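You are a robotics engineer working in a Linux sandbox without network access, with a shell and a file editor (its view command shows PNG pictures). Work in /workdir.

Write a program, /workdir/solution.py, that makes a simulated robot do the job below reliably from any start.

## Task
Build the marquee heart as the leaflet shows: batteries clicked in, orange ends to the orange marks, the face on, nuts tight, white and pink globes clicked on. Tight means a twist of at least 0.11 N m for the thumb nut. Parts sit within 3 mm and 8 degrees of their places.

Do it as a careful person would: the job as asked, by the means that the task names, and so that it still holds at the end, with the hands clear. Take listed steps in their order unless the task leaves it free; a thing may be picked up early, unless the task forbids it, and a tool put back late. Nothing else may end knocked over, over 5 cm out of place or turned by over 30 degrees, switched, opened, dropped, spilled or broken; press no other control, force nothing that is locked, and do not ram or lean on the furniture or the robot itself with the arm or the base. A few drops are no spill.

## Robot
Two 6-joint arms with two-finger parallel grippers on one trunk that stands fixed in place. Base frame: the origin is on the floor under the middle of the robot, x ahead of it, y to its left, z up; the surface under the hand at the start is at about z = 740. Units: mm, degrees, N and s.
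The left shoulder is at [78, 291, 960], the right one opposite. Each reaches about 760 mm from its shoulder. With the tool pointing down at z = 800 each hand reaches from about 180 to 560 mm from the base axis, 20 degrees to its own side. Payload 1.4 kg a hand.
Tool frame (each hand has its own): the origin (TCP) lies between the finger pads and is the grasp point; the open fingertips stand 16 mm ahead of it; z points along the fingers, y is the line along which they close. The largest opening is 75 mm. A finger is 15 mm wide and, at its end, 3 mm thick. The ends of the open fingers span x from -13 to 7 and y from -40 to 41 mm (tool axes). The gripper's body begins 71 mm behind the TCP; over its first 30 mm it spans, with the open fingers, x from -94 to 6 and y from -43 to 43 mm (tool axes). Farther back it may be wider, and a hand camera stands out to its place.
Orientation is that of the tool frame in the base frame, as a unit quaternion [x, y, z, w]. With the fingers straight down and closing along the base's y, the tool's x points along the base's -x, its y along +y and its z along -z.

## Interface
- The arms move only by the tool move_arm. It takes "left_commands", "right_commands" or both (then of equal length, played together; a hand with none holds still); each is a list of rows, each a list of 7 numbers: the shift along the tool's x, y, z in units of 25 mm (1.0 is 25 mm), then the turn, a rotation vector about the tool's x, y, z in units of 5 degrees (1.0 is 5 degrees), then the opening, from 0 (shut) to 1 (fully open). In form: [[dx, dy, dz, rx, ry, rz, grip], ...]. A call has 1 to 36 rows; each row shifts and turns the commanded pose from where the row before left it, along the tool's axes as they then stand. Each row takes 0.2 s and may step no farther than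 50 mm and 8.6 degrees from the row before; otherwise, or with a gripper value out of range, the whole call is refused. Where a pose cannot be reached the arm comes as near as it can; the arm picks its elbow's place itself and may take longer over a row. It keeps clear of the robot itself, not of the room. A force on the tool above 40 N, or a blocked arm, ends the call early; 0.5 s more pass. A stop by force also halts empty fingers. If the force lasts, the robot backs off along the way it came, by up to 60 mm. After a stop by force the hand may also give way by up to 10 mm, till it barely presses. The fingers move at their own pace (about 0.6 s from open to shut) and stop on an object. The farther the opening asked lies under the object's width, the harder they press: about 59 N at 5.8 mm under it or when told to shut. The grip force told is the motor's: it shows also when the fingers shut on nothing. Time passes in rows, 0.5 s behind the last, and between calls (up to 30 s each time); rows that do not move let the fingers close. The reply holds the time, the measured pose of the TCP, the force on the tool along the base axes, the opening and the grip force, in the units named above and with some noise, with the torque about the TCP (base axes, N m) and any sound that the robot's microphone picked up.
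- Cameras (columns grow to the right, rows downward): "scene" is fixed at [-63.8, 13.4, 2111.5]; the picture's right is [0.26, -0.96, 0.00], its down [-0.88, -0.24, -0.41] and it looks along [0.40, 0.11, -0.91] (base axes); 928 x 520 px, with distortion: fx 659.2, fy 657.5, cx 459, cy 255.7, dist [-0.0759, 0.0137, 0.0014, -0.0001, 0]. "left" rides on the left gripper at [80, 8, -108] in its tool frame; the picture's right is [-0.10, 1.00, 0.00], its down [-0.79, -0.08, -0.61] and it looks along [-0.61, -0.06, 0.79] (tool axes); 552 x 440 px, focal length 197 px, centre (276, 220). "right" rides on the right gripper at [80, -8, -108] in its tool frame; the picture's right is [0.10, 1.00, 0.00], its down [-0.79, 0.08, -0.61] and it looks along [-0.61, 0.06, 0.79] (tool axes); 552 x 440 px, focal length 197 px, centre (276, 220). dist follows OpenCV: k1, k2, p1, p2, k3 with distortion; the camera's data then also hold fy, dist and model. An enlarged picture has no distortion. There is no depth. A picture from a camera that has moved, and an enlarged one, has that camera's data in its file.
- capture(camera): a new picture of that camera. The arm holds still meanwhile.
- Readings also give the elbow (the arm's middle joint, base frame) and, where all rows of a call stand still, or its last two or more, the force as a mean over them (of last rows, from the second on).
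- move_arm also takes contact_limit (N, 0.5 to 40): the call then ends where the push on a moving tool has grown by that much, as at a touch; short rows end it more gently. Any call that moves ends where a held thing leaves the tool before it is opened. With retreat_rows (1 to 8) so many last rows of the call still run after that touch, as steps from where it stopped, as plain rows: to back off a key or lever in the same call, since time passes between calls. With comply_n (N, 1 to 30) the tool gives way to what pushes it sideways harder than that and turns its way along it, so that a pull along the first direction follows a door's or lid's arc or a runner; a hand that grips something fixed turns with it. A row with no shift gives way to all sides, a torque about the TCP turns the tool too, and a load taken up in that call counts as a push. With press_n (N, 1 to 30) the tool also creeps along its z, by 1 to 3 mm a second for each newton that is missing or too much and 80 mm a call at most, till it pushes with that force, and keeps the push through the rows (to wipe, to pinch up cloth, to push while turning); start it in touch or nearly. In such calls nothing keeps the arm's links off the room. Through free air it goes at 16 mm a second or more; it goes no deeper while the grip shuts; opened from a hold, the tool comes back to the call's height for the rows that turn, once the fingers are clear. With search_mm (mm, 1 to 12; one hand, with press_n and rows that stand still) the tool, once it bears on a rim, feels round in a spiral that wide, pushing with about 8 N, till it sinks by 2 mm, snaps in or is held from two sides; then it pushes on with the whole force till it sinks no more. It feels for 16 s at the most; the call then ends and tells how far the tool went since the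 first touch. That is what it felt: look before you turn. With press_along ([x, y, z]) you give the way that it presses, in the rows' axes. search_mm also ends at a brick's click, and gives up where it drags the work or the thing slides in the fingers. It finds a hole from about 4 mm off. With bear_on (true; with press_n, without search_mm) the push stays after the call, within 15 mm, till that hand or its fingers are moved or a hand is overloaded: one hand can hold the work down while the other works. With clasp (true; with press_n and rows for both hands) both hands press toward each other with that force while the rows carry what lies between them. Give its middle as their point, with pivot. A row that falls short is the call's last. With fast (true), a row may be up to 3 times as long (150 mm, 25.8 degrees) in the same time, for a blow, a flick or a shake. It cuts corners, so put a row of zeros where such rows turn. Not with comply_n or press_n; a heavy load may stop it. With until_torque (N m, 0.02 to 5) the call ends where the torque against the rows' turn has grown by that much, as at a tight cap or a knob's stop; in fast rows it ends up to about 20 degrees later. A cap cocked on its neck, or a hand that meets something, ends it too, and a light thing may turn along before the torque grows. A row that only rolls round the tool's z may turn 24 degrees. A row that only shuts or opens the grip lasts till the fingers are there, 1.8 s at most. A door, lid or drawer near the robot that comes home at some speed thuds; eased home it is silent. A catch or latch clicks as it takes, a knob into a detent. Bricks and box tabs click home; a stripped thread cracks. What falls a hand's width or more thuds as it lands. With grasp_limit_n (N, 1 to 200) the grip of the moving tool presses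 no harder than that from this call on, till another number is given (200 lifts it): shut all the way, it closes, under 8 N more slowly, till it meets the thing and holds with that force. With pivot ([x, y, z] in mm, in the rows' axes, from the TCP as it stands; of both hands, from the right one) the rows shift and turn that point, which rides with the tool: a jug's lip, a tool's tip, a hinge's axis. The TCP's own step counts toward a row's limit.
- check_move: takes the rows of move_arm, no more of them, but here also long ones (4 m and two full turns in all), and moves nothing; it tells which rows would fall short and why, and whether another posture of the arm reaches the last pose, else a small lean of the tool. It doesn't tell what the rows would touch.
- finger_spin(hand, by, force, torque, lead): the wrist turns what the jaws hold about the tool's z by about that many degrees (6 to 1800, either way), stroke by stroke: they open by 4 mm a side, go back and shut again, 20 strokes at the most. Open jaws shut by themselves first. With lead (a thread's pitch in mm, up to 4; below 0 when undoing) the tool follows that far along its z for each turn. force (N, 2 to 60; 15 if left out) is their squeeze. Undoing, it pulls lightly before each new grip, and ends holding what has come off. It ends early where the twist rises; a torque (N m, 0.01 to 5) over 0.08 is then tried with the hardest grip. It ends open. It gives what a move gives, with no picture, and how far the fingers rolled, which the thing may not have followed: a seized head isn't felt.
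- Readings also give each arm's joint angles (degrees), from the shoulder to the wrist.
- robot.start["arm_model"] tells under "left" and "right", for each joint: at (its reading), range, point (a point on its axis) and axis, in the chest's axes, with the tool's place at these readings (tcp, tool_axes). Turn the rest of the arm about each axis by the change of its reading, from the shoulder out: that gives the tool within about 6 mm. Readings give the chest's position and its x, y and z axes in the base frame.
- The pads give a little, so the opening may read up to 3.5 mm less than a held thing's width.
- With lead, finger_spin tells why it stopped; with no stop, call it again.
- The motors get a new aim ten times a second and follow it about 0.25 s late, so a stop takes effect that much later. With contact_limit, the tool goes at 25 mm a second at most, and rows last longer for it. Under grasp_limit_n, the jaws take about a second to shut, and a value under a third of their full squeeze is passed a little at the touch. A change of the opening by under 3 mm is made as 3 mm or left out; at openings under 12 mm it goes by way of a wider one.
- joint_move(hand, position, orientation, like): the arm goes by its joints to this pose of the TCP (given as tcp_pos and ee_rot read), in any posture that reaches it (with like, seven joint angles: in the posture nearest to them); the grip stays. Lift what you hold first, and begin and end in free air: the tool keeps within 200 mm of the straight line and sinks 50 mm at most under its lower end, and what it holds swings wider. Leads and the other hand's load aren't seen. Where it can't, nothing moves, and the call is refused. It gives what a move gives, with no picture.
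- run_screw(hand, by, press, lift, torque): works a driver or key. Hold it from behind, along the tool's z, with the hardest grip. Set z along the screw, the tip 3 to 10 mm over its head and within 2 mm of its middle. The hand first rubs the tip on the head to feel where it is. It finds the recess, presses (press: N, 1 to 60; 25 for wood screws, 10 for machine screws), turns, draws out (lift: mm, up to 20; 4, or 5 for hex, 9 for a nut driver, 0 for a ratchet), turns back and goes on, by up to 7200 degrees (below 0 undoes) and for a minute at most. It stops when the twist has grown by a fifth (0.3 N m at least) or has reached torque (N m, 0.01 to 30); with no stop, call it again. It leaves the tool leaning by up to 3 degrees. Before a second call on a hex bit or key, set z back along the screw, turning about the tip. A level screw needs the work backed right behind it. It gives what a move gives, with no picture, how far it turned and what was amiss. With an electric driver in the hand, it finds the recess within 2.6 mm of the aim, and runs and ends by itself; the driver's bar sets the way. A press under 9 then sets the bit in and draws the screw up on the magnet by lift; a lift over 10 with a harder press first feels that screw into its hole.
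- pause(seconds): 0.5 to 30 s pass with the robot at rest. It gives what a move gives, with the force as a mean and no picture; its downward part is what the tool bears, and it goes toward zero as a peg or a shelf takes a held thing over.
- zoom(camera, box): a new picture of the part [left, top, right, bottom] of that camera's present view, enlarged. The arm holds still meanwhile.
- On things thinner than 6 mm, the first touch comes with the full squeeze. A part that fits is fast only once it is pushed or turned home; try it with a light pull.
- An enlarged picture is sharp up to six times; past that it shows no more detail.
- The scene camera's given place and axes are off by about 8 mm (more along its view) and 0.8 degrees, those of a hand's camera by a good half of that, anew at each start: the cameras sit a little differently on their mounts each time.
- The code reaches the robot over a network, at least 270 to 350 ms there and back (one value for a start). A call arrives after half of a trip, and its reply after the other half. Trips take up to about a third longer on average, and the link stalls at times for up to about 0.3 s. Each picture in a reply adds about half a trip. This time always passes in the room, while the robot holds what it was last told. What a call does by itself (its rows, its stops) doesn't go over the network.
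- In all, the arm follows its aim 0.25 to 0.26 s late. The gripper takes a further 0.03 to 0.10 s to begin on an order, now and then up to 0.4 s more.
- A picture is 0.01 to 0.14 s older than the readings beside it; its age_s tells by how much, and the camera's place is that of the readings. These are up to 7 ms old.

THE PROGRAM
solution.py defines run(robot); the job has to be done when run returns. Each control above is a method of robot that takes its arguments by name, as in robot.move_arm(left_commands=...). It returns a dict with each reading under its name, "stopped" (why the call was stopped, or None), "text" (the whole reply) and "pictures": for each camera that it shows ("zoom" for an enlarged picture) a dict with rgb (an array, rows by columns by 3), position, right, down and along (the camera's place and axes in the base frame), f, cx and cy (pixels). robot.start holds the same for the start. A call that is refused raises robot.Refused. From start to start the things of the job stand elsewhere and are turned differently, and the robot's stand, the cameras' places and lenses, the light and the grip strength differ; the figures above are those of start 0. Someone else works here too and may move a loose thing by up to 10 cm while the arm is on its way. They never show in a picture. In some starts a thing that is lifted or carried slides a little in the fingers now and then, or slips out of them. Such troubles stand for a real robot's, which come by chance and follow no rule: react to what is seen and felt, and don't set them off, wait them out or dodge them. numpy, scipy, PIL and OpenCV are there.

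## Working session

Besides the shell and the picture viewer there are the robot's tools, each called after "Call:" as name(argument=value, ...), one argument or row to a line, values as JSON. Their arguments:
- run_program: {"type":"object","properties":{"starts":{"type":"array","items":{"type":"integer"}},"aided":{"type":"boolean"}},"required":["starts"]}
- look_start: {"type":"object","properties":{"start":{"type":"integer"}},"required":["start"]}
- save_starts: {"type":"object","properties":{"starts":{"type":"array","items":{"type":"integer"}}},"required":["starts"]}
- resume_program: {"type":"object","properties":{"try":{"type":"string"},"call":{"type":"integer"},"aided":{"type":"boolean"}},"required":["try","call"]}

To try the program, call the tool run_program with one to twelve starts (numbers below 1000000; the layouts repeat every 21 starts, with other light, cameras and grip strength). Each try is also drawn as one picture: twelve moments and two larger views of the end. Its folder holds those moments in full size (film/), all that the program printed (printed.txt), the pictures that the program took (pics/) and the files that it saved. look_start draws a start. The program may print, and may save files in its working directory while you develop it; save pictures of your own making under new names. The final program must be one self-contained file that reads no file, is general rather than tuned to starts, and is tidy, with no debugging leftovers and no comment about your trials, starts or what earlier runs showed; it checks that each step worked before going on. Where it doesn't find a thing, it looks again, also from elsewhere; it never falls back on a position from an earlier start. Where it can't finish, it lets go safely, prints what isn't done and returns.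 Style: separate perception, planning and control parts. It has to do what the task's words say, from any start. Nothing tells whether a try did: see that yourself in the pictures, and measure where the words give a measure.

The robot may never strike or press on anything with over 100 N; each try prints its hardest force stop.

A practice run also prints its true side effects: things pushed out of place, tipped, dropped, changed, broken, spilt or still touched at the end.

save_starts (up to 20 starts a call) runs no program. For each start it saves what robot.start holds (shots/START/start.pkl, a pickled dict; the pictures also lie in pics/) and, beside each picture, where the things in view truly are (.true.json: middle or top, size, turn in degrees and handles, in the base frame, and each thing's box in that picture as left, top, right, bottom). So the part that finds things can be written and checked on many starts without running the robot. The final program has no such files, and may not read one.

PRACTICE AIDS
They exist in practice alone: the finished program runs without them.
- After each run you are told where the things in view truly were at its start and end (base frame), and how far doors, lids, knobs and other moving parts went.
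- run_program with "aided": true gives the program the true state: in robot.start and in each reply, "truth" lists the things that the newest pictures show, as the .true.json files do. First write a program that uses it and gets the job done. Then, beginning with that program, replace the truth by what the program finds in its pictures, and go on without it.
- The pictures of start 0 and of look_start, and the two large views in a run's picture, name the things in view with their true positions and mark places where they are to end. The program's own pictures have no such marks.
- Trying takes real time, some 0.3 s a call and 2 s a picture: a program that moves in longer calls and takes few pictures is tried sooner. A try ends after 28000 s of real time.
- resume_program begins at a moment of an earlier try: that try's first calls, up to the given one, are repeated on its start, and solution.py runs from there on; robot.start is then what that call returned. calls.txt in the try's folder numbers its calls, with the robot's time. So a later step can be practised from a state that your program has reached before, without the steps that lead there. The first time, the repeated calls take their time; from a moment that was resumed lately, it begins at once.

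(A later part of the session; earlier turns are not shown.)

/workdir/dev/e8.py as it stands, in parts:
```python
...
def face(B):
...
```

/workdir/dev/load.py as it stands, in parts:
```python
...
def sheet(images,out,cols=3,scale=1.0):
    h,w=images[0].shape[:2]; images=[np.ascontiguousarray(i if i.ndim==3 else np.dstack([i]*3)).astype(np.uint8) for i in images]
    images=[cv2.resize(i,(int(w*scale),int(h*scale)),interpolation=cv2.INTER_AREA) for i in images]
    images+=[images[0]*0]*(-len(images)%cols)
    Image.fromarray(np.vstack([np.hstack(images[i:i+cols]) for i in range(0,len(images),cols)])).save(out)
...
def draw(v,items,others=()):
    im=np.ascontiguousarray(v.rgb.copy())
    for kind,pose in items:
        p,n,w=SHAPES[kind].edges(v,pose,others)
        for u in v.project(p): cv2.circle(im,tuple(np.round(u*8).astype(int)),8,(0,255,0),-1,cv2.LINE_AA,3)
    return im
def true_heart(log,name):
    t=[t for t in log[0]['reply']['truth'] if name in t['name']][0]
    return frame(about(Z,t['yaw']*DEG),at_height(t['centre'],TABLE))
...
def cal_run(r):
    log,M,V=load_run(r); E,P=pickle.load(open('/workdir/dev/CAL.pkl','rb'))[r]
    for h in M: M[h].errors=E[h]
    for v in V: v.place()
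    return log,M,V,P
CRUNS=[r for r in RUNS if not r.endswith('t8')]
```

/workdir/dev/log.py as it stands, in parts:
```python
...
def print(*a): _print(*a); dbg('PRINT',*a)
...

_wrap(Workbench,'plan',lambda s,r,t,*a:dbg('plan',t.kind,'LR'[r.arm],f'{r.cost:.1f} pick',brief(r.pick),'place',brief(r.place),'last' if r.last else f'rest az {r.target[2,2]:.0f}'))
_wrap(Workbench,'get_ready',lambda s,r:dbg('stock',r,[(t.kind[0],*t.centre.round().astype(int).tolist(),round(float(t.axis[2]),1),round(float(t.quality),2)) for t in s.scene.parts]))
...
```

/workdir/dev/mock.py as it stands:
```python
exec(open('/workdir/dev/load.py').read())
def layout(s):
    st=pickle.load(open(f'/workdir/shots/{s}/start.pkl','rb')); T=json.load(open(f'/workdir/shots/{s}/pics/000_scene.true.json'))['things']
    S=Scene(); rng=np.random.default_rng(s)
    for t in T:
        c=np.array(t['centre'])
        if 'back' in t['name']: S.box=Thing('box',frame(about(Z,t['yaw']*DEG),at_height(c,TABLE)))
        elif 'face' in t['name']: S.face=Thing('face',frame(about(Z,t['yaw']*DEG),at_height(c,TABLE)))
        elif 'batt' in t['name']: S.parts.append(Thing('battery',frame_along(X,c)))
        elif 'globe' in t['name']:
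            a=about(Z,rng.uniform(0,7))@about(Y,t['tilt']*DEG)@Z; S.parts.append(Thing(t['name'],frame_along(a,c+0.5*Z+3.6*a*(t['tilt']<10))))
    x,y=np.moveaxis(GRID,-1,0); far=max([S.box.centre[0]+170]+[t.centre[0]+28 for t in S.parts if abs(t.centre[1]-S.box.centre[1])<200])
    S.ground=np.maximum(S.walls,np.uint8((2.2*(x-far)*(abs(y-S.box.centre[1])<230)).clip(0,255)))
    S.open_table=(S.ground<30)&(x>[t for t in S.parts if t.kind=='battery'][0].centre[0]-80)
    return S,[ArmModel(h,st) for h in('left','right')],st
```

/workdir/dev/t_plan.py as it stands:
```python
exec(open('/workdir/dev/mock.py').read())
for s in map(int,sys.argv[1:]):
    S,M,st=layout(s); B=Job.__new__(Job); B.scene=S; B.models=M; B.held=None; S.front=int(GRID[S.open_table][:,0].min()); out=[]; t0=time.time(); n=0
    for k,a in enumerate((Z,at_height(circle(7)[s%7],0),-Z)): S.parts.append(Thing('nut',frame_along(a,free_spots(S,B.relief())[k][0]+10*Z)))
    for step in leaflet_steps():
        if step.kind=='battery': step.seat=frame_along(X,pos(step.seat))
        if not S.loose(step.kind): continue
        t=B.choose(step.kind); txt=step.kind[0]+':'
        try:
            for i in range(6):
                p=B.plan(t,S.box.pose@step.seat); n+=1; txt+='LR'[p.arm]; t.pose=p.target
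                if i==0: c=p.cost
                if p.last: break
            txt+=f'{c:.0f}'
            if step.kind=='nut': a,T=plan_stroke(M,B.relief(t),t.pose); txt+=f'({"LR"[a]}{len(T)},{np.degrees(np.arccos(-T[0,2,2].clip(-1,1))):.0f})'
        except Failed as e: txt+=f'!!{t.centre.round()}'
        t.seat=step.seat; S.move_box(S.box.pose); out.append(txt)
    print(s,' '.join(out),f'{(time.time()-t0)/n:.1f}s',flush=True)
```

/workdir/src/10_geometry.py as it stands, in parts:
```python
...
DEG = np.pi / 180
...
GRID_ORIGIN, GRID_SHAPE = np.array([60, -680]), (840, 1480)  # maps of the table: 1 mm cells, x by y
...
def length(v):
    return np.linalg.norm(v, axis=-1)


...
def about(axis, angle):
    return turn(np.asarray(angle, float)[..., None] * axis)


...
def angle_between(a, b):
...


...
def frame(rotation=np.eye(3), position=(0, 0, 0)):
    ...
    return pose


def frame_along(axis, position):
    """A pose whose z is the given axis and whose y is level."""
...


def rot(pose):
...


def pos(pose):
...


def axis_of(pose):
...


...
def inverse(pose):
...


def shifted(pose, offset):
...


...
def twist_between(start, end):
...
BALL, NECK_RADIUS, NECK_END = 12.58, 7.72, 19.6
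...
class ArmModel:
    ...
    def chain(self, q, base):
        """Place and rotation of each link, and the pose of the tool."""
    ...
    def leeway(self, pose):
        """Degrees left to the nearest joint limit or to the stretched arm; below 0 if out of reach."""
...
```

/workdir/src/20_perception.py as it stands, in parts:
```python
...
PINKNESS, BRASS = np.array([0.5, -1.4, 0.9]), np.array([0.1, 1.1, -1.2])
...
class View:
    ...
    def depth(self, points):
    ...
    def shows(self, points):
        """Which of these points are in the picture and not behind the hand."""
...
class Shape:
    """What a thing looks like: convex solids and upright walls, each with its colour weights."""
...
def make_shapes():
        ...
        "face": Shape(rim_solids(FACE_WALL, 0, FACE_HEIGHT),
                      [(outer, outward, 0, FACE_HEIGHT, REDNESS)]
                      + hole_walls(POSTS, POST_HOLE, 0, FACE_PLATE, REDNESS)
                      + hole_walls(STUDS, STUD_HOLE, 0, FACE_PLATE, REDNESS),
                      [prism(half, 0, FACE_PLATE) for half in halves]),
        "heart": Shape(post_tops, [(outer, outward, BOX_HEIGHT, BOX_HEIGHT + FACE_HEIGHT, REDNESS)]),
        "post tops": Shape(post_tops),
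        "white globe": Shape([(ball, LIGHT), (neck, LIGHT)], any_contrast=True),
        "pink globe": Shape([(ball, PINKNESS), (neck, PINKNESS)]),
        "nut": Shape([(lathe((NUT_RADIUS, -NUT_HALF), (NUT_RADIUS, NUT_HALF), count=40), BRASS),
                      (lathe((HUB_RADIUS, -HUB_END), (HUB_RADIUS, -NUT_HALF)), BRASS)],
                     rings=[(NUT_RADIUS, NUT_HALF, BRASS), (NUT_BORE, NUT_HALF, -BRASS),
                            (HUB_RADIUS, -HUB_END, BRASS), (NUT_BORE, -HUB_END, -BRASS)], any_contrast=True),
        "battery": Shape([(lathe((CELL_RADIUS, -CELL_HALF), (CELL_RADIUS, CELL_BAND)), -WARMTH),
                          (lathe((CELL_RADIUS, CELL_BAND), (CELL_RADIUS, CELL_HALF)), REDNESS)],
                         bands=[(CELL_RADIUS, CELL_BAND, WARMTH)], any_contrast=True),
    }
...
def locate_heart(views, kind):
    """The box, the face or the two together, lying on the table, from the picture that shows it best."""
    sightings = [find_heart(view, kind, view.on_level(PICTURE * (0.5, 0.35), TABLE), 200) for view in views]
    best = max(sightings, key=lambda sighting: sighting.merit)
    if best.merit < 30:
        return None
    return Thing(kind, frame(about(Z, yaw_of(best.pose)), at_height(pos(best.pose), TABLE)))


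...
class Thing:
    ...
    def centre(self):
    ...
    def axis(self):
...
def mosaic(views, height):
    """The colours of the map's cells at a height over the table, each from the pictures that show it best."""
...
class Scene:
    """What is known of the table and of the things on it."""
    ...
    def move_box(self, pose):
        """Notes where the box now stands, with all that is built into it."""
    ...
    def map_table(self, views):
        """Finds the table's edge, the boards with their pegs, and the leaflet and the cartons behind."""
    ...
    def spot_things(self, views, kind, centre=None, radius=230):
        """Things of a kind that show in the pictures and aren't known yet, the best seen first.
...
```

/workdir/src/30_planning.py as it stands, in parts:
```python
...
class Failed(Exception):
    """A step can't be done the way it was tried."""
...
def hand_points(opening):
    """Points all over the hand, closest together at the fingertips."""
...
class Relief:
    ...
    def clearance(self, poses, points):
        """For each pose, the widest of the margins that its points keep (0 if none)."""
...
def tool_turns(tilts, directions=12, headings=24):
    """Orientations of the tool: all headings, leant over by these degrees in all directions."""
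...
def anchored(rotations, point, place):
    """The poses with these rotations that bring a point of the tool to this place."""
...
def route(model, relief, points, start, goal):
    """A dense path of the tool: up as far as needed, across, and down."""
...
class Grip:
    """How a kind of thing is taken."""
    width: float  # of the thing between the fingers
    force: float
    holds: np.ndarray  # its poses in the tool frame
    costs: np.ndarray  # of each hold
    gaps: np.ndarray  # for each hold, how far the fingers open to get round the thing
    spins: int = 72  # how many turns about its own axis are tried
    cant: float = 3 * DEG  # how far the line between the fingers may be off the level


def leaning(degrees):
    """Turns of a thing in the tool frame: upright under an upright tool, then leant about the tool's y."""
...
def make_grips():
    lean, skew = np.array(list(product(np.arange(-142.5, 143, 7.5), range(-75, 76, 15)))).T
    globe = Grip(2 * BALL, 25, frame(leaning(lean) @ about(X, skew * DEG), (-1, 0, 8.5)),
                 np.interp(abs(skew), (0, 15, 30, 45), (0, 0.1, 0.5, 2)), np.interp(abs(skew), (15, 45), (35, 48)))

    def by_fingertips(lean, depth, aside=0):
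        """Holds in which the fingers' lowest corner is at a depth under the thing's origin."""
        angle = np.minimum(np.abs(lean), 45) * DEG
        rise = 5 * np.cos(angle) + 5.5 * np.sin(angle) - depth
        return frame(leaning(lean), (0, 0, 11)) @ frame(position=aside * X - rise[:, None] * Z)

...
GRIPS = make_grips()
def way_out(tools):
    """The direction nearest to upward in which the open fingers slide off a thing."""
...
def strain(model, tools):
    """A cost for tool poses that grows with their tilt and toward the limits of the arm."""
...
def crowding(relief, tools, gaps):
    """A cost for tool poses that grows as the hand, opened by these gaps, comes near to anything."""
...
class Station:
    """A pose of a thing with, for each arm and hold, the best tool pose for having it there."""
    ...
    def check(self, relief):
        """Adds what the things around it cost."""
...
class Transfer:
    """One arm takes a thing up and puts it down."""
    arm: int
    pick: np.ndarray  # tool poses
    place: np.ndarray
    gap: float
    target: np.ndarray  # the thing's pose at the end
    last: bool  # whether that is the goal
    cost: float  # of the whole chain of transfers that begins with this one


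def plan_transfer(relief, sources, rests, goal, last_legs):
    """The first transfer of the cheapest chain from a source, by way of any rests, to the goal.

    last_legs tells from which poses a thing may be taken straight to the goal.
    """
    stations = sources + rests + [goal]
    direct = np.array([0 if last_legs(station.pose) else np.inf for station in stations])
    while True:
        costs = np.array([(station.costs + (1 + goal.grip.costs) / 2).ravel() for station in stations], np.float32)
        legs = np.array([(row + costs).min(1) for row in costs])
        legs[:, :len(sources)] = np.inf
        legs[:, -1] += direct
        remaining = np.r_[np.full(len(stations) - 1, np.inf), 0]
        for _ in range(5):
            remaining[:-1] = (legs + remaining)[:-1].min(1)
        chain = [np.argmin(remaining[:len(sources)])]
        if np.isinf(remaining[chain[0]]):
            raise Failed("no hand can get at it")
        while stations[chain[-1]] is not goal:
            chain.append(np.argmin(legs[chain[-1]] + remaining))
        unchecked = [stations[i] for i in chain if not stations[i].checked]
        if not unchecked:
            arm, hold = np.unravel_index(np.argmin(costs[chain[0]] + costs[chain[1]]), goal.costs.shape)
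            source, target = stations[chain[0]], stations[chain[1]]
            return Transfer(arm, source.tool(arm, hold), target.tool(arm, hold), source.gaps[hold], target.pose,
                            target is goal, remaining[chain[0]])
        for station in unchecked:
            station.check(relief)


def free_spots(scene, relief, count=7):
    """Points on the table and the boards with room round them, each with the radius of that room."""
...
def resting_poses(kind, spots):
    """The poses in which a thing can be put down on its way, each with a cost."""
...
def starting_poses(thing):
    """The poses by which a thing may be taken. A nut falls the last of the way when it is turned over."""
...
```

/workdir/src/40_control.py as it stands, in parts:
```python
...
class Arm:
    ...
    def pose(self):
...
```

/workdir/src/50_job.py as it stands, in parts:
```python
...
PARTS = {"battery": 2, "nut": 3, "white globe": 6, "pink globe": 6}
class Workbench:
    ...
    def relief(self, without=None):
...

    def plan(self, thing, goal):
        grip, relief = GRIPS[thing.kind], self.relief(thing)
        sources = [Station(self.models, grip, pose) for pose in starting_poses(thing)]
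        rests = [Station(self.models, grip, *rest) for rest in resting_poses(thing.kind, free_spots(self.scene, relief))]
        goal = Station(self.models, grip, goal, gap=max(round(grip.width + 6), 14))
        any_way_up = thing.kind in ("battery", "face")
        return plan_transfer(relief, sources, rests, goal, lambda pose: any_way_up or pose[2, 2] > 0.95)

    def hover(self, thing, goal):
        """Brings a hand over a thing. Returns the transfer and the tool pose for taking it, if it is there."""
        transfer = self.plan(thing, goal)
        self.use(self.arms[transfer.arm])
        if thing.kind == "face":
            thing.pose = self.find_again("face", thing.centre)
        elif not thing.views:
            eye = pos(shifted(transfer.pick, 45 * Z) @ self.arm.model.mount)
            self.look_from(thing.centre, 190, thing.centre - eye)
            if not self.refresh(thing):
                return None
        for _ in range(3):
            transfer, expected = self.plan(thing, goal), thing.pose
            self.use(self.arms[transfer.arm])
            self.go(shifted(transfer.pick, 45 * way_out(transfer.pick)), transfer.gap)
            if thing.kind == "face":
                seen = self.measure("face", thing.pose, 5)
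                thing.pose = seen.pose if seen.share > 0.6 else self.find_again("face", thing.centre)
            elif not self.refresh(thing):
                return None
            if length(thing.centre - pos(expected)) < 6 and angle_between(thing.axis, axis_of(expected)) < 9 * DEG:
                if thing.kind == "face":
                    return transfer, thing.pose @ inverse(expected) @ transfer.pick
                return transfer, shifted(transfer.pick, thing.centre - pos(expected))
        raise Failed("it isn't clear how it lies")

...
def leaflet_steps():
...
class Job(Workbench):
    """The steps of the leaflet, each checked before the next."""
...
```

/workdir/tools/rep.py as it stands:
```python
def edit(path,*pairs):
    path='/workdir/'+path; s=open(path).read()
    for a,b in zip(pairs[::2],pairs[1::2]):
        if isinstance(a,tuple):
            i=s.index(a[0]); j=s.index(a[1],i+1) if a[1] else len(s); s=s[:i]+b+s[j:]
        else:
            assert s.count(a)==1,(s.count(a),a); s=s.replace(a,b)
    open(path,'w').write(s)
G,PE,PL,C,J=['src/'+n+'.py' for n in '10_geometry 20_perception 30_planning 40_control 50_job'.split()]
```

```bash
cd /workdir && cat > /tmp/far.py <<'E'
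import json,numpy as np
from PIL import Image
ims=[]
for s in range(21):
    T=json.load(open(f'shots/{s}/pics/000_scene.true.json'))['things']
    for t in T:
        if 'globe' in t['name'] and 'spare' not in t['name'].lower():
            c=np.array(t['centre']); d=min(np.hypot(c[0]-78,c[1]-291),np.hypot(c[0]-78,c[1]+291))
            if d>560: print(s,t['name'],c,round(d),t.get('tilt'),t.get('yaw'),t.get('size'))
print(T[5])
E
python /tmp/far.py; OMP_NUM_THREADS=1 python dev/t_plan.py 0 1 3 5
```

```text
0 white globe [ 742. -119.  752.] 686 91 -42.0 [24.0, 24.0, 32.0]
1 pink globe [ 648. -259.  752.] 571 75 -157.0 [24.0, 24.0, 32.0]
1 white globe [ 676. -139.  752.] 617 91 -144.0 [24.0, 24.0, 32.0]
1 pink globe [ 650. -200.  752.] 579 91 -178.0 [24.0, 24.0, 32.0]
3 pink globe [706.  39. 752.] 677 75 19.0 [24.0, 24.0, 32.0]
3 white globe [ 693. -205.  752.] 621 91 -66.0 [24.0, 24.0, 32.0]
4 white globe [575.  -3. 752.] 574 91 -51.0 [24.0, 24.0, 32.0]
5 pink globe [ 662. -195.  752.] 592 91 172.0 [24.0, 24.0, 32.0]
5 pink globe [ 638. -269.  752.] 560 91 171.0 [24.0, 24.0, 32.0]
7 pink globe [624. -86. 752.] 583 75 142.0 [24.0, 24.0, 32.0]
7 white globe [ 663. -269.  752.] 585 75 26.0 [24.0, 24.0, 32.0]
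7 white globe [646.   3. 752.] 637 91 141.0 [24.0, 24.0, 32.0]
7 pink globe [ 639. -175.  752.] 573 91 -7.0 [24.0, 24.0, 32.0]
7 white globe [636.  71. 752.] 600 91 162.0 [24.0, 24.0, 32.0]
8 pink globe [608. -42. 752.] 586 91 126.0 [24.0, 24.0, 32.0]
9 white globe [611.  20. 752.] 598 75 79.0 [24.0, 24.0, 32.0]
9 white globe [568.  -2. 752.] 569 75 94.0 [24.0, 24.0, 32.0]
10 pink globe [ 709. -281.  752.] 631 75 141.0 [24.0, 24.0, 32.0]
10 pink globe [ 635. -178.  752.] 568 91 82.0 [24.0, 24.0, 32.0]
10 white globe [635. -15. 752.] 622 91 172.0 [24.0, 24.0, 32.0]
10 pink globe [ 649. -339.  752.] 573 91 -48.0 [24.0, 24.0, 32.0]
11 white globe [ 658. -234.  752.] 583 91 -87.0 [24.0, 24.0, 32.0]
11 white globe [603.  84. 752.] 564 91 55.0 [24.0, 24.0, 32.0]
11 white globe [560.  -5. 752.] 560 91 180.0 [24.0, 24.0, 32.0]
12 white globe [672. -81. 752.] 630 75 102.0 [24.0, 24.0, 32.0]
12 pink globe [ 663. -146.  752.] 603 75 87.0 [24.0, 24.0, 32.0]
12 pink globe [ 647. -230.  752.] 572 75 139.0 [24.0, 24.0, 32.0]
12 white globe [621. -60. 752.] 590 91 -129.0 [24.0, 24.0, 32.0]
12 pink globe [ 658. -291.  752.] 580 91 -99.0 [24.0, 24.0, 32.0]
13 white globe [614.  61. 752.] 583 91 -104.0 [24.0, 24.0, 32.0]
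13 white globe [ 620. -115.  752.] 570 91 3.0 [24.0, 24.0, 32.0]
14 white globe [ 702. -267.  752.] 624 75 -2.0 [24.0, 24.0, 32.0]
14 white globe [634.  52. 752.] 605 91 -166.0 [24.0, 24.0, 32.0]
17 white globe [ 713. -181.  752.] 644 75 -10.0 [24.0, 24.0, 32.0]
17 white globe [ 658. -269.  752.] 580 91 18.0 [24.0, 24.0, 32.0]
17 white globe [ 649. -199.  752.] 578 91 -168.0 [24.0, 24.0, 32.0]
18 pink globe [ 624. -160.  752.] 561 91 -55.0 [24.0, 24.0, 32.0]
18 white globe [ 659. -211.  752.] 586 91 1.0 [24.0, 24.0, 32.0]
19 white globe [616. -31. 752.] 598 91 110.0 [24.0, 24.0, 32.0]
19 white globe [ 637. -100.  752.] 591 91 121.0 [24.0, 24.0, 32.0]
19 pink globe [631. 132. 752.] 575 91 67.0 [24.0, 24.0, 32.0]
{'name': 'pink globe', 'centre': [591.0, -119.0, 752.0], 'size': [24.0, 24.0, 32.0], 'yaw': 38.0, 'tilt': 91, 'foot_top_z': [740.0, 765.0], 'box': [405, 152, 421, 164]}
0 b:L3 b:L4 f:L4 n:RLL11(L16,23) n:RL8(L20,8) n:RL4(L20,8) w:LLL8 w:LLL7 w:LL5 w:LL4 w:!![ 742. -119.  752.] w:RL6 p:RRL8 p:RRL7 p:RL5 p:RRL7 p:RRL8 p:RRL8 1.0s
1 b:L2 b:L3 f:L3 n:RLL9(L20,0) n:RL6(L20,0) n:R2(L20,0) w:RR5 w:RL6 w:!![ 676. -139.  752.] w:RLL7 w:RLL7 w:RR5 p:LLL8 p:RLL7 p:RL5 p:RLL8 p:RRR8 p:RRR7 0.9s
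3 b:L2 b:L3 f:L3 n:RLL9(L20,0) n:RL6(L20,8) n:RL4(L20,8) w:RRL7 w:LL4 w:RL5 w:RL6 w:RL4 w:RRL8 p:LRL9 p:LL6 p:RL4 p:!![706.  39. 752.] p:RL5 p:RRL9 0.7s
5 b:L2 b:L3 f:L3 n:LLL10(L20,0) n:RR5(R20,8) n:R2(L20,0) w:LLL8 w:LL5 w:RRR7 w:RRL7 w:RL4 w:RRL7 p:LL5 p:RRR9 p:LL5 p:!![ 662. -195.  752.] p:RRL8 p:RR5 0.9s
```

```bash
cd /workdir && cat > /tmp/ed.py <<'E'
import sys; sys.path.insert(0,'/workdir/tools')
from rep import *
edit(PE,
'''"pink globe": Shape([(ball, PINKNESS), (neck, PINKNESS)]),''','''"pink globe": Shape([(ball, PINKNESS), (neck, PINKNESS)], any_contrast=True),''',
)
edit(PL,
('''    lean, skew = np.array(list(product(np.arange(-142.5''','''    def by_fingertips'''),
'''    lean, skew = np.array(list(product(np.arange(-142.5, 143, 7.5), range(-75, 76, 15))) + [(0, -90), (0, 90)]).T
    endways = np.sign(skew) * (abs(skew) > 50)
    globe = Grip(2 * BALL, 25, frame(leaning(lean) @ about(X, skew * DEG), (-1, 0, 8.5) - np.outer(endways, 4 * Y)),
                 np.interp(abs(skew), (0, 15, 30, 45, 90), (0, 0.1, 0.5, 2, 1)), np.interp(abs(skew), (15, 45), (35, 46)))

''')
E
python /tmp/ed.py; export OMP_NUM_THREADS=1; python dev/t_look.py h globe 018_start2 & python dev/t_plan.py 0 1 3 5 > /tmp/p.txt; wait; cat /tmp/p.txt
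```

```text
705 w F [-4.9 -0.3  9.7] [ 0.7   0.   -0.72] d [-2.5 -1.   3.4] 1 q0.97 tilt 75 tilt 75
708 w   [-4.4 -0.2  9.5] [ 0.7   0.   -0.71] d [ 0.4  0.  -0.2] 0 q0.96 tilt 1 tilt 0
729 w F [-1.3 -0.2  8.8] [-0.94 -0.02 -0.34] d [0.2 0.2 1.5] 2 q0.93 tilt 78 tilt 75
731 w   [-0.5 -0.1  8. ] [-0.97 -0.01 -0.26] d [ 0.8  0.  -0.9] 5 q0.93 tilt 97 tilt 91
747 w F [-3.7 -0.1  9.5] [-0.79  0.   -0.61] d [-2.1 -0.9  1. ] 3 q0.79 tilt 88 tilt 90
750 w   [-3.  -0.4  8.2] [-0.97 -0.   -0.24] d [ 0.7 -0.2 -1.3] 24 q0.85 tilt 24 tilt 2
771 w F [-1.  -0.2  8.1] [ 0.96 -0.    0.29] d [-0.3  0.1  0.5] 0 q0.88 tilt 91 tilt 91
773 w   [-1.  -0.2  8.1] [ 0.96 -0.    0.29] d [ 0.  0. -0.] 0 q1.00 tilt 92 tilt 91
785 w F [-3.1 -0.2  9. ] [ 0.67 -0.01 -0.74] d [-0.9 -0.3  1. ] 0 q1.00 tilt 92 tilt 90
787 w   [-3.2 -0.2  9.1] [ 0.67 -0.01 -0.74] d [-0.1 -0.   0.1] 0 q0.96 tilt 3 tilt 4
801 w F [-1.8 -0.2  8. ] [ 0.14  0.01 -0.99] d [-1.5 -0.3 -0.5] 1 q0.80 tilt 1 tilt 0
804 w   [-1.7 -0.1  7.6] [ 0.13 -0.   -0.99] d [ 0.1  0.1 -0.3] 1 q0.91 tilt 0 tilt 0
827 w F [ 0.5  1.1 10.4] [-0.63  0.   -0.78] d [ 0.1 -0.1  1.2] 1 q0.89 tilt 57 tilt 55
829 w   [0.6 1.1 9.9] [-0.63  0.01 -0.77] d [ 0.1 -0.  -0.5] 0 q0.97 tilt 2 tilt 0
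848 w F [-1.9 -0.2  9.5] [-0.09 -0.01 -1.  ] d [-1.2  2.6  1. ] 0 q0.86 tilt 1 tilt 1
851 w   [-1.9 -0.1  9.5] [-0.09 -0.01 -1.  ] d [ 0.   0.1 -0. ] 0 q0.99 tilt 13 tilt 12
878 w F [-1.4  1.   8.7] [0.99 0.01 0.14] d [-0.2  1.8 -0.8] 0 q0.87 tilt 92 tilt 91
880 w   [-1.8  1.1  9.1] [0.99 0.02 0.14] d [-0.5  0.1  0.4] 1 q0.94 tilt 90 tilt 90
895 w F [-0.   1.   7.8] [-0.73 -0.   -0.68] d [0.4 1.6 0.5] 1 q0.97 tilt 76 tilt 74
897 w   [0.2 1.  7.4] [-0.73 -0.   -0.68] d [ 0.2 -0.  -0.4] 0 q0.97 tilt 2 tilt 0
912 w F [-2.7 -0.4  9.2] [-0.23 -0.04 -0.97] d [-1.2  0.1  0.7] 1 q0.84 tilt 1 tilt 0
914 w   [-2.6 -0.2  9.2] [-0.23 -0.04 -0.97] d [ 0.1  0.1 -0. ] 0 q0.96 tilt 13 tilt 12
934 p F [-1.7  1.   8.6] [-0.82 -0.   -0.57] d [-0.4  0.2  0.6] 0 q0.98 tilt 94 tilt 90
936 p   [-0.5  1.   7.4] [-0.82  0.   -0.58] d [ 1.3  0.  -1.2] 1 q0.89 tilt 2 tilt 1
951 p F [-1.5 -0.3  8.6] [-0.1  -0.04 -0.99] d [-0.2 -0.   0.4] 1 q0.96 tilt 1 tilt 0
953 p   [-1.5 -0.3  9. ] [-0.1  -0.04 -0.99] d [-0.   0.   0.4] 0 q1.00 tilt 3 tilt 3
976 p F [-0.4  1.1  9.2] [-0.91  0.27 -0.33] d [ 2.6  3.  -2.6] 1 q0.88 tilt 93 tilt 90
978 p   [-0.2  1.1  8.9] [-0.9   0.26 -0.33] d [ 0.2  0.  -0.3] 0 q0.90 tilt 92 tilt 89
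992 p F [0.3 1.  7.9] [-0.81  0.   -0.59] d [ 0.5 -0.3 -0.2] 4 q0.97 tilt 91 tilt 91
994 p   [1.1 1.1 8.3] [-0.81  0.   -0.59] d [0.9 0.  0.4] 0 q0.85 tilt 2 tilt 1
1008 p F [-1.7 -0.3 10.3] [ 0.21 -0.   -0.98] d [-0.5 -0.6  0.7] 1 q1.00 tilt 1 tilt 0
1011 p   [-1.3 -0.2  9.6] [ 0.21 -0.   -0.98] d [ 0.4  0.  -0.7] 0 q0.88 tilt 3 tilt 2
1017 p   [-1.  -0.2  9.1] [ 0.2  -0.   -0.98] d [ 0.3  0.  -0.4] 0 q0.97 tilt 7 tilt 6
0 b:L3 b:L4 f:L4 n:RLL11(L16,23) n:RL8(L20,8) n:RL4(L20,8) w:LLL8 w:LLL7 w:LL5 w:LL4 w:!![ 742. -119.  752.] w:RL6 p:RRL8 p:RRL7 p:RL5 p:RRL7 p:RRL8 p:RRL8 1.0s
1 b:L2 b:L3 f:L3 n:RLL9(L20,0) n:RL6(L20,0) n:R2(L20,0) w:RR5 w:RL6 w:!![ 676. -139.  752.] w:RLL7 w:RLL7 w:RR5 p:LLL8 p:RLL7 p:RL5 p:RLL8 p:RRR8 p:RRR7 1.0s
3 b:L2 b:L3 f:L3 n:RLL9(L20,0) n:RL6(L20,8) n:RL4(L20,8) w:RRL7 w:LL4 w:RL5 w:RL6 w:RL4 w:RRL8 p:LRL9 p:LL6 p:RL4 p:!![706.  39. 752.] p:RL5 p:RRL9 0.8s
5 b:L2 b:L3 f:L3 n:LLL10(L20,0) n:RR5(R20,8) n:R2(L20,0) w:LLL8 w:LL5 w:RRR7 w:RRL7 w:RL4 w:RRL7 p:LL5 p:RRR9 p:LL5 p:!![ 662. -195.  752.] p:RRL8 p:RR5 0.9s
```

```bash
cd /workdir && cat > dev/t_scenes.py <<'E'
# stock-taking on runs/011 -> /tmp/scene_RUN.pkl
exec(open('/workdir/dev/load.py').read())
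for r in [CRUNS[int(i)] for i in sys.argv[1:]]:
    log,M,V,P=cal_run(r); t0=time.time(); S=Scene(); S.box,S.face=Thing('box',P[0]),Thing('face',P[1])
    W=[v for v in V if v.tag=='survey']+[v for v in V if v.tag=='wide']; S.map_table(W); t1=time.time()
    T=[t for t in log[0]['reply']['truth'] if 'globe' in t['name']]; off=twist_between(true_heart(log,'box'),P[0])[:3]; out=[]
    for kind in PARTS:
        F=S.spot_things(W,kind); S.parts+=F[:PARTS[kind]]; out.append(f'\n  {kind} {len(F)}:')
        for t in F:
            u=min(T,key=lambda u:length(u['centre']+off-t.centre))
            out.append(f"q{t.quality:.2f} z{t.centre[2]-740:.0f} t{angle_between(t.axis,Z)/DEG:.0f}"+(f"/{u['tilt']}" if length(u['centre']+off-t.centre)<14 else '')+',')
    print(r,round(t1-t0,1),round(time.time()-t1,1),*out,flush=True)
    pickle.dump((S,list(M.values())),open(f'/workdir/dev/scene_{r}.pkl','wb'))
E
export OMP_NUM_THREADS=1; python dev/t_scenes.py 0 1 2 > /tmp/a.txt & python dev/t_scenes.py 3 4 5 > /tmp/b.txt; wait; cat /tmp/a.txt /tmp/b.txt
```

```text
011_start0 1.3 15.3 
  battery 2: q0.86 z14 t90, q0.70 z17 t90, 
  nut 3: q0.92 z12 t0, q0.89 z9 t0, q0.78 z10 t0, 
  white globe 6: q0.98 z13 t79/91, q0.92 z12 t73/75, q0.83 z13 t88/75, q0.82 z14 t84/91, q0.78 z12 t91/91, q0.59 z13 t105/75, 
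  pink globe 6: q1.00 z19 t75/76, q0.96 z12 t72/91, q0.94 z11 t120/91, q0.93 z19 t83/91, q0.83 z19 t89/91, q0.78 z11 t133/96,
011_start3 1.2 16.4 
  battery 2: q0.97 z15 t90, q0.82 z17 t90, 
  nut 3: q0.97 z12 t89, q0.90 z10 t0, q0.80 z10 t1, 
  white globe 6: q0.99 z18 t92/94, q0.95 z13 t92/91, q0.91 z14 t75/75, q0.85 z11 t103/75, q0.80 z19 t125/91, q0.56 z12 t72/76, 
  pink globe 6: q0.99 z14 t87/91, q0.96 z13 t74/75, q0.93 z14 t87/91, q0.90 z14 t92/91, q0.80 z21 t88/91, q0.80 z19 t74/77,
011_start17 1.3 17.8 
  battery 2: q0.85 z15 t90, q0.85 z15 t90, 
  nut 3: q0.95 z8 t1, q0.93 z9 t0, q0.83 z12 t0, 
  white globe 9: q0.95 z13 t74/75, q0.94 z12 t76/75, q0.93 z12 t111/74, q0.92 z12 t90/91, q0.91 z27 t0/0, q0.90 z12 t84/91, q0.62 z14 t86, q0.56 z16 t78, q0.55 z12 t81, 
  pink globe 6: q1.00 z12 t110/75, q0.99 z23 t90/91, q0.98 z17 t73/75, q0.98 z11 t89/91, q0.96 z19 t87/90, q0.95 z11 t90/91,
011_start26 1.3 18.1 
  battery 2: q0.95 z14 t90, q0.94 z10 t90, 
  nut 3: q0.94 z8 t0, q0.93 z8 t0, q0.79 z17 t0, 
  white globe 10: q1.00 z13 t89/91, q0.98 z13 t91/91, q0.92 z19 t93/91, q0.92 z14 t93/97, q0.66 z13 t75/75, q0.65 z14 t67/75, q0.63 z16 t137, q0.54 z24 t35, q0.51 z16 t87, q0.50 z24 t36, 
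  pink globe 6: q0.97 z14 t89/91, q0.94 z12 t90/75, q0.93 z19 t91/91, q0.90 z11 t92/91, q0.88 z12 t99/91, q0.87 z12 t97/91,
011_start31 1.3 16.8 
  battery 2: q0.83 z13 t90, q0.71 z13 t90, 
  nut 3: q0.96 z8 t0, q0.76 z10 t1, q0.62 z8 t0, 
  white globe 6: q0.98 z20 t98/91, q0.95 z11 t119/91, q0.94 z11 t75/91, q0.86 z13 t75/75, q0.79 z11 t83/75, q0.78 z14 t93/91, 
  pink globe 6: q1.00 z14 t89/91, q0.99 z20 t91/91, q0.98 z13 t82/75, q0.97 z11 t102/103, q0.96 z12 t118/91, q0.84 z11 t89/91,
011_start35 1.3 17.7 
  battery 2: q0.88 z19 t90, q0.86 z17 t90, 
  nut 3: q0.94 z18 t0, q0.93 z8 t0, q0.91 z11 t0, 
  white globe 8: q0.98 z14 t75/75, q0.98 z14 t71/75, q0.86 z12 t92/91, q0.85 z15 t89/91, q0.79 z14 t75/75, q0.73 z19 t118/91, q0.63 z18 t84, q0.51 z22 t47, 
  pink globe 6: q1.00 z12 t75/76, q0.98 z11 t92/91, q0.96 z22 t85/91, q0.91 z20 t92/91, q0.88 z13 t86/92, q0.78 z14 t88/121,
```

```bash
cd /workdir && cat > dev/t_far.py <<'E'
exec(open('/workdir/dev/load.py').read())
for r in CRUNS:
    S,M=pickle.load(open(f'/workdir/dev/scene_{r}.pkl','rb')); B=Job.__new__(Job); B.scene=S; B.models=M; B.held=None
    for t in S.parts:
        if 'globe' not in t.kind or min(length((t.centre-pos(m.base))[:2]) for m in M)<610: continue
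        R=B.relief(t); out=[]
        for tilt in (75,91):
          for az in range(0,360,15):
            st=Station(M,GRIPS[t.kind],frame_along(about(Z,az*DEG)@about(Y,tilt*DEG)@Z,t.centre)); a=np.isfinite(st.costs).any(); st.check(R)
            c=(st.costs+GRIPS[t.kind].costs).min(); out.append('%d'%min(c,9) if np.isfinite(c) else 'c' if a else 'R')
          out.append(' ')
        print(r,t.centre.round(),f'az {np.arctan2(*t.axis[1::-1])/DEG%360/15:.0f}',''.join(out),flush=True)
E
OMP_NUM_THREADS=1 python dev/t_far.py
```

```text
011_start0 [ 755. -124.  754.] az 21 cccccccccccccccccccccccc 4R4ccccccccccccccccccccc 
011_start3 [ 689. -206.  753.] az 20 111112222111111112222111 111112222111111112222111 
011_start3 [699.  40. 753.] az 13 ccc3654cc3ccc5c43ccc233c cc4c345322234ccccccccccc 
011_start17 [ 705. -182.  753.] az 11 111122222321111112222211 111112222211111122222211 
011_start31 [624. -11. 754.] az 11 111111112111111111112111 111111122211111111122111 
011_start31 [ 705. -280.  753.] az 22 111112222111111112222111 111112222111111112221111 
011_start35 [ 697. -267.  754.] az 12 101111222111101111222111 001111112111101112212111 
011_start35 [631.  51. 752.] az 13 222322211222223322211222 223333222222233333211222 
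```

```bash
cd /workdir && cat > /tmp/v.py <<'E'
exec(open('/workdir/dev/load.py').read())
ims=[]
for r,c in (('011_start0',(755,-124,754)),('011_start3',(699,40,753))):
    c=np.array(c,float); S,M=pickle.load(open(f'/workdir/dev/scene_{r}.pkl','rb')); B=Job.__new__(Job); B.scene=S; B.models=M; B.held=None
    log,_,V,P=cal_run(r); W=[v for v in V if v.tag in('survey','wide')]
    im=np.clip(mosaic(W,12)*160,0,255).astype(np.uint8); H=B.relief().heights
    i,j=(c[:2]-GRID_ORIGIN).astype(int); sl=np.s_[i-220:i+100,j-200:j+200]
    t=min(S.parts,key=lambda t:length(t.centre-c))
    ims+=[cv2.resize(im[sl][::-1,::-1],(552,440)),cv2.resize(np.minimum(H[sl][::-1,::-1].astype(int)*5,255).astype(np.uint8),(552,440))]
    v=max(V,key=lambda v:v.shows(c)*v.f/v.depth(c)); ims.append(draw(v,[(t.kind,t.pose)]))
    st=Station(M,GRIPS[t.kind],t.pose); ok=np.isfinite(st.prices).any(0); T=st.tools[ok]; R=B.relief(t)
    print(r,t.axis,ok.sum(),'tilt',np.degrees(np.arccos(-T[:,2,2])).min(),[pos(m.base) for m in M])
    pts=hand_points(35); print(np.unique(R.clearance(T,pts[pts[:,2]>-12]),return_counts=True),np.unique(R.clearance(T,pts[pts[:,2]<=-12]),return_counts=True))
sheet(ims,'/tmp/m.png',3,0.8)
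E
OMP_NUM_THREADS=1 python /tmp/v.py
```

```text
011_start0 [ 0.71 -0.7   0.1 ] 10 tilt 52.97850828408456 [array([ 43.99, 299.07, 961.26]), array([  76.03, -299.07,  960.63])]
(array([2, 3]), array([1, 9])) (array([0]), array([10]))
011_start3 [-0.91 -0.33  0.27] 8 tilt 50.3386129665388 [array([ 60.04, 301.21, 957.78]), array([  59.97, -301.21,  960.79])]
(array([1, 2]), array([4, 4])) (array([0, 2]), array([7, 1]))
```

View /tmp/m.png

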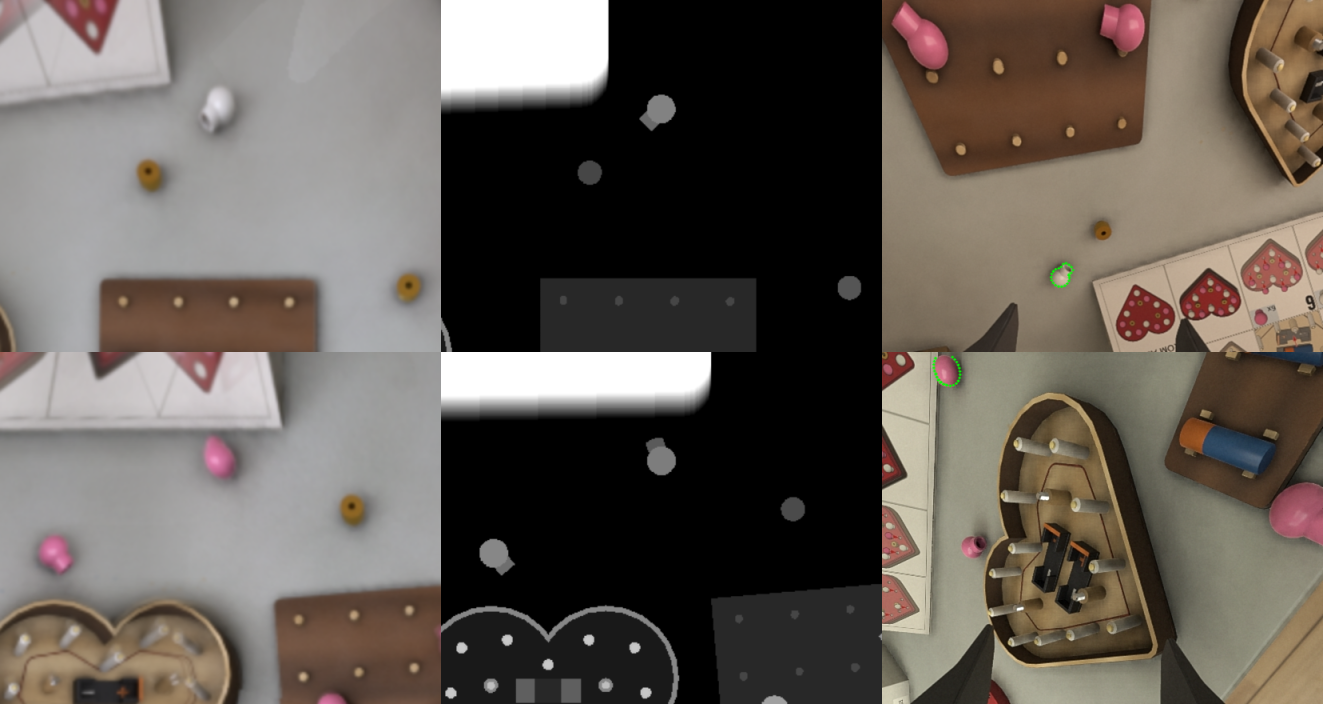

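```bash
cd /workdir && cat > /tmp/ed.py <<'E'
import sys; sys.path.insert(0,'/workdir/tools')
from rep import *
edit(PL,
'''    last: bool  # whether that is the goal
    cost: float  # of the whole chain of transfers that begins with this one
''','''    last: bool  # whether that is the goal
''',
'''    """The first transfer of the cheapest chain from a source, by way of any rests, to the goal.
''','''    """The first transfer of the cheapest chain from a source, by way of any rests, to the goal, if there is one.
''',
'''            raise Failed("no hand can get at it")
        while stations''','''            return None
        while stations''',
'''                            target is goal, remaining[chain[0]])
        for station in unchecked:
            station.check(relief)
''','''                            target is goal)
        for station in unchecked:
            station.check(relief)


def plan_rescue(models, relief, thing, spots):
    """A transfer, in any hold that will do, that brings a part from where it is hard to get at into the open."""
    grip, turns = GRIPS[thing.kind], tool_turns(range(0, 58, 2), 60, 45)
    turns = turns[(np.abs(turns[:, 2, 1]) < 0.4) & ((np.abs(turns[:, :, 1] @ thing.axis) < 0.2) | ("globe" in thing.kind))]
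    tools = np.concatenate([anchored(turns, point, thing.centre) for point in product((-3, 1), [0], (8.5, 11.5))])
    costs = np.array([strain(model, tools) for model in models]) + 3 * np.abs(tools[:, 2, 1])
    live = np.flatnonzero(np.isfinite(costs).any(0))
    tools, costs = tools[live[::len(live) // 2500 + 1]], costs[:, live[::len(live) // 2500 + 1]]
    gaps = np.where(np.abs(tools[:, :3, 1] @ thing.axis) > 0.4, grip.gaps.max(), grip.gaps.min())
    costs += crowding(relief, tools, gaps)
    if np.isfinite(costs).any():
        arm, best = np.unravel_index(np.argmin(costs), costs.shape)
        height = thing.centre[2] - np.concatenate(thing.solids)[:, 2].min()
        targets = np.concatenate([frame(about(Z, np.arange(0, 360, 20) * DEG) @ rot(thing.pose), spot + height * Z)
                                  for spot, _ in spots])
        places = targets @ inverse(thing.pose) @ tools[best]
        costs = (strain(models[arm], places) + crowding(relief, places, np.full(len(places), gaps[best]))
                 + np.repeat([60 / room for _, room in spots], 18))
        if np.isfinite(costs).any():
            return Transfer(arm, tools[best], places[np.argmin(costs)], gaps[best], targets[np.argmin(costs)], False)
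    return None
''')
edit(J,
('''    def plan(self, thing, goal):''','''    def hover('''),
'''    def plan(self, thing, goal):
        """The next transfer on a thing's way to its goal, if a hand can get at it."""
        grip, relief = GRIPS[thing.kind], self.relief(thing)
        spots = free_spots(self.scene, relief)
        sources = [Station(self.models, grip, pose) for pose in starting_poses(thing)]
        rests = [Station(self.models, grip, *rest) for rest in resting_poses(thing.kind, spots)]
        goal = Station(self.models, grip, goal, grip.last_costs, max(round(grip.width + 6), 14))
        any_way_up = thing.kind in ("battery", "face")
        transfer = plan_transfer(relief, sources, rests, goal, lambda pose: any_way_up or pose[2, 2] > 0.95)
        return transfer if transfer or thing.kind == "face" else plan_rescue(self.models, relief, thing, spots)

''')
edit(PL,
'''    cant: float = 3 * DEG  # how far the line between the fingers may be off the level
''','''    cant: float = 3 * DEG  # how far the line between the fingers may be off the level
    last_costs: np.ndarray = 0.0  # of each hold for seating the thing
''',
'''np.interp(abs(skew), (15, 45), (35, 46)))
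''','''np.where(abs(skew) > 20, 46, 35),
                 last_costs=3 * np.maximum(axis_of(frame(leaning(lean)))[:, 0] + 0.15, 0))
''')
E
python /tmp/ed.py; sed -i "s/f'{r.cost:.1f} pick'/'pick'/; s/lambda s,r,t,\*a:dbg('plan'/lambda s,r,t,*a:r and dbg('plan'/" dev/log.py; sed -i '/if i==0: c=p.cost/d; /txt+=f.{c:.0f}/d; s/except Failed as e/except (Failed,AttributeError) as e/' dev/t_plan.py
cat > dev/t_far.py <<'E'
exec(open('/workdir/dev/load.py').read())
for r in [CRUNS[int(sys.argv[1])]]:
    S,M=pickle.load(open(f'/workdir/dev/scene_{r}.pkl','rb')); B=Job.__new__(Job); B.scene=S; B.models=M; B.held=None
    t=max((t for t in S.parts if 'globe' in t.kind),key=lambda t:min(length((t.centre-pos(m.base))[:2]) for m in M))
    S.parts=[t]; S.face.seat=leaflet_steps()[2].seat; S.move_box(S.box.pose)
    if r.endswith('t3'): S.parts+=[Thing(s.kind,S.box.pose@s.seat) for s in leaflet_steps()[6:17]]
    R=B.relief(t); sp=free_spots(S,R)
    for az in range(0,360,30):
        t.pose=frame_along(about(Z,az*DEG)@about(Y,83*DEG)@Z,t.centre); t0=time.time(); p=plan_rescue(M,R,t,sp)
        if not p: print(az,None); continue
        h=inverse(p.pick)@t.pose; pts=hand_points(p.gap); T=p.pick[None]
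        try: route(M[p.arm],R,pts,shifted(p.place,80*Z),shifted(p.pick,45*way_out(p.pick))); route(M[p.arm],R,pts,shifted(p.pick,40*Z),shifted(p.place,25*Z)); ok='route'
        except Failed as e: ok=e
        print(az,'LR'[p.arm],f'tilt {np.degrees(np.arccos(-p.pick[2,2])):.0f} cant {np.degrees(np.arcsin(p.pick[2,1])):.0f}',pos(h),axis_of(h),'lee %.1f'%M[p.arm].leeway(p.pick),'clr',R.clearance(T,pts[pts[:,2]>-12]),R.clearance(T,pts[pts[:,2]<=-12]),pos(p.target).round(),ok,f'{time.time()-t0:.1f}s',flush=True)
E
export OMP_NUM_THREADS=1; python dev/t_far.py 0 > /tmp/a.txt & python dev/t_far.py 1 > /tmp/b.txt; wait; cat /tmp/a.txt /tmp/b.txt
```

```text
0 R tilt 54 cant -8 [ 1.   0.  11.5] [-0.51 -0.59  0.62] lee 6.2 clr [3] [5] [ 436. -328.  753.] route 0.9s
30 R tilt 54 cant -8 [ 1.   0.  11.5] [-0.67 -0.12  0.73] lee 6.2 clr [3] [5] [ 436. -328.  753.] route 0.8s
60 R tilt 54 cant -8 [ 1.   0.  11.5] [-0.68  0.38  0.62] lee 6.2 clr [3] [5] [ 436. -328.  753.] route 0.8s
90 R tilt 54 cant -8 [ 1.   0.  11.5] [-0.53  0.78  0.33] lee 6.2 clr [3] [5] [ 436. -328.  753.] route 0.8s
120 R tilt 54 cant -8 [ 1.   0.  11.5] [-0.27  0.96 -0.07] lee 6.2 clr [3] [5] [ 436. -328.  753.] route 0.8s
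150 R tilt 54 cant -8 [ 1.   0.  11.5] [ 0.04  0.88 -0.47] lee 6.2 clr [3] [5] [ 436. -328.  753.] route 0.8s
180 R tilt 54 cant -8 [ 1.   0.  11.5] [ 0.31  0.56 -0.77] lee 6.2 clr [3] [5] [ 436. -328.  753.] route 0.8s
210 R tilt 54 cant -8 [ 1.   0.  11.5] [ 0.48  0.08 -0.87] lee 6.2 clr [3] [5] [ 436. -328.  753.] route 0.8s
240 R tilt 54 cant -8 [ 1.   0.  11.5] [ 0.49 -0.42 -0.77] lee 6.2 clr [3] [5] [ 436. -328.  753.] route 0.8s
270 R tilt 54 cant -8 [ 1.   0.  11.5] [ 0.34 -0.81 -0.47] lee 6.2 clr [3] [5] [ 436. -328.  753.] route 0.7s
300 R tilt 54 cant -8 [ 1.   0.  11.5] [ 0.08 -0.99 -0.07] lee 6.2 clr [3] [5] [ 436. -328.  753.] route 0.8s
330 R tilt 54 cant -8 [ 1.   0.  11.5] [-0.24 -0.91  0.33] lee 6.2 clr [3] [5] [ 436. -328.  753.] route 0.8s
0 L tilt 54 cant -2 [ 1.  -0.  11.5] [-0.56  0.65  0.53] lee 8.0 clr [5] [5] [420. 328. 753.] route 1.2s
30 L tilt 54 cant -2 [ 1.  -0.  11.5] [-0.31  0.93  0.18] lee 8.0 clr [5] [5] [420. 328. 753.] route 1.1s
60 L tilt 54 cant -2 [ 1.  -0.  11.5] [-0.01  0.97 -0.24] lee 8.0 clr [5] [5] [420. 328. 753.] route 1.1s
90 L tilt 54 cant -2 [ 1.  -0.  11.5] [ 0.27  0.75 -0.61] lee 8.0 clr [5] [5] [420. 328. 753.] route 1.1s
120 L tilt 54 cant -2 [ 1.  -0.  11.5] [ 0.45  0.32 -0.84] lee 8.0 clr [5] [5] [420. 328. 753.] route 1.1s
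150 L tilt 54 cant -2 [ 1.  -0.  11.5] [ 0.48 -0.19 -0.86] lee 8.0 clr [5] [5] [420. 328. 753.] route 1.1s
180 L tilt 54 cant -2 [ 1.  -0.  11.5] [ 0.36 -0.65 -0.67] lee 8.0 clr [5] [5] [420. 328. 753.] route 1.0s
210 L tilt 54 cant -2 [ 1.  -0.  11.5] [ 0.11 -0.94 -0.32] lee 8.0 clr [5] [5] [420. 328. 753.] route 1.1s
240 L tilt 54 cant -2 [ 1.  -0.  11.5] [-0.19 -0.98  0.1 ] lee 8.0 clr [5] [5] [420. 328. 753.] route 1.1s
270 L tilt 54 cant -2 [ 1.  -0.  11.5] [-0.46 -0.75  0.47] lee 8.0 clr [5] [5] [420. 328. 753.] route 1.1s
300 L tilt 54 cant -2 [ 1.  -0.  11.5] [-0.64 -0.33  0.69] lee 8.0 clr [5] [5] [420. 328. 753.] route 1.0s
330 L tilt 54 cant -2 [ 1.  -0.  11.5] [-0.68  0.18  0.71] lee 8.0 clr [5] [5] [420. 328. 753.] route 0.9s
```

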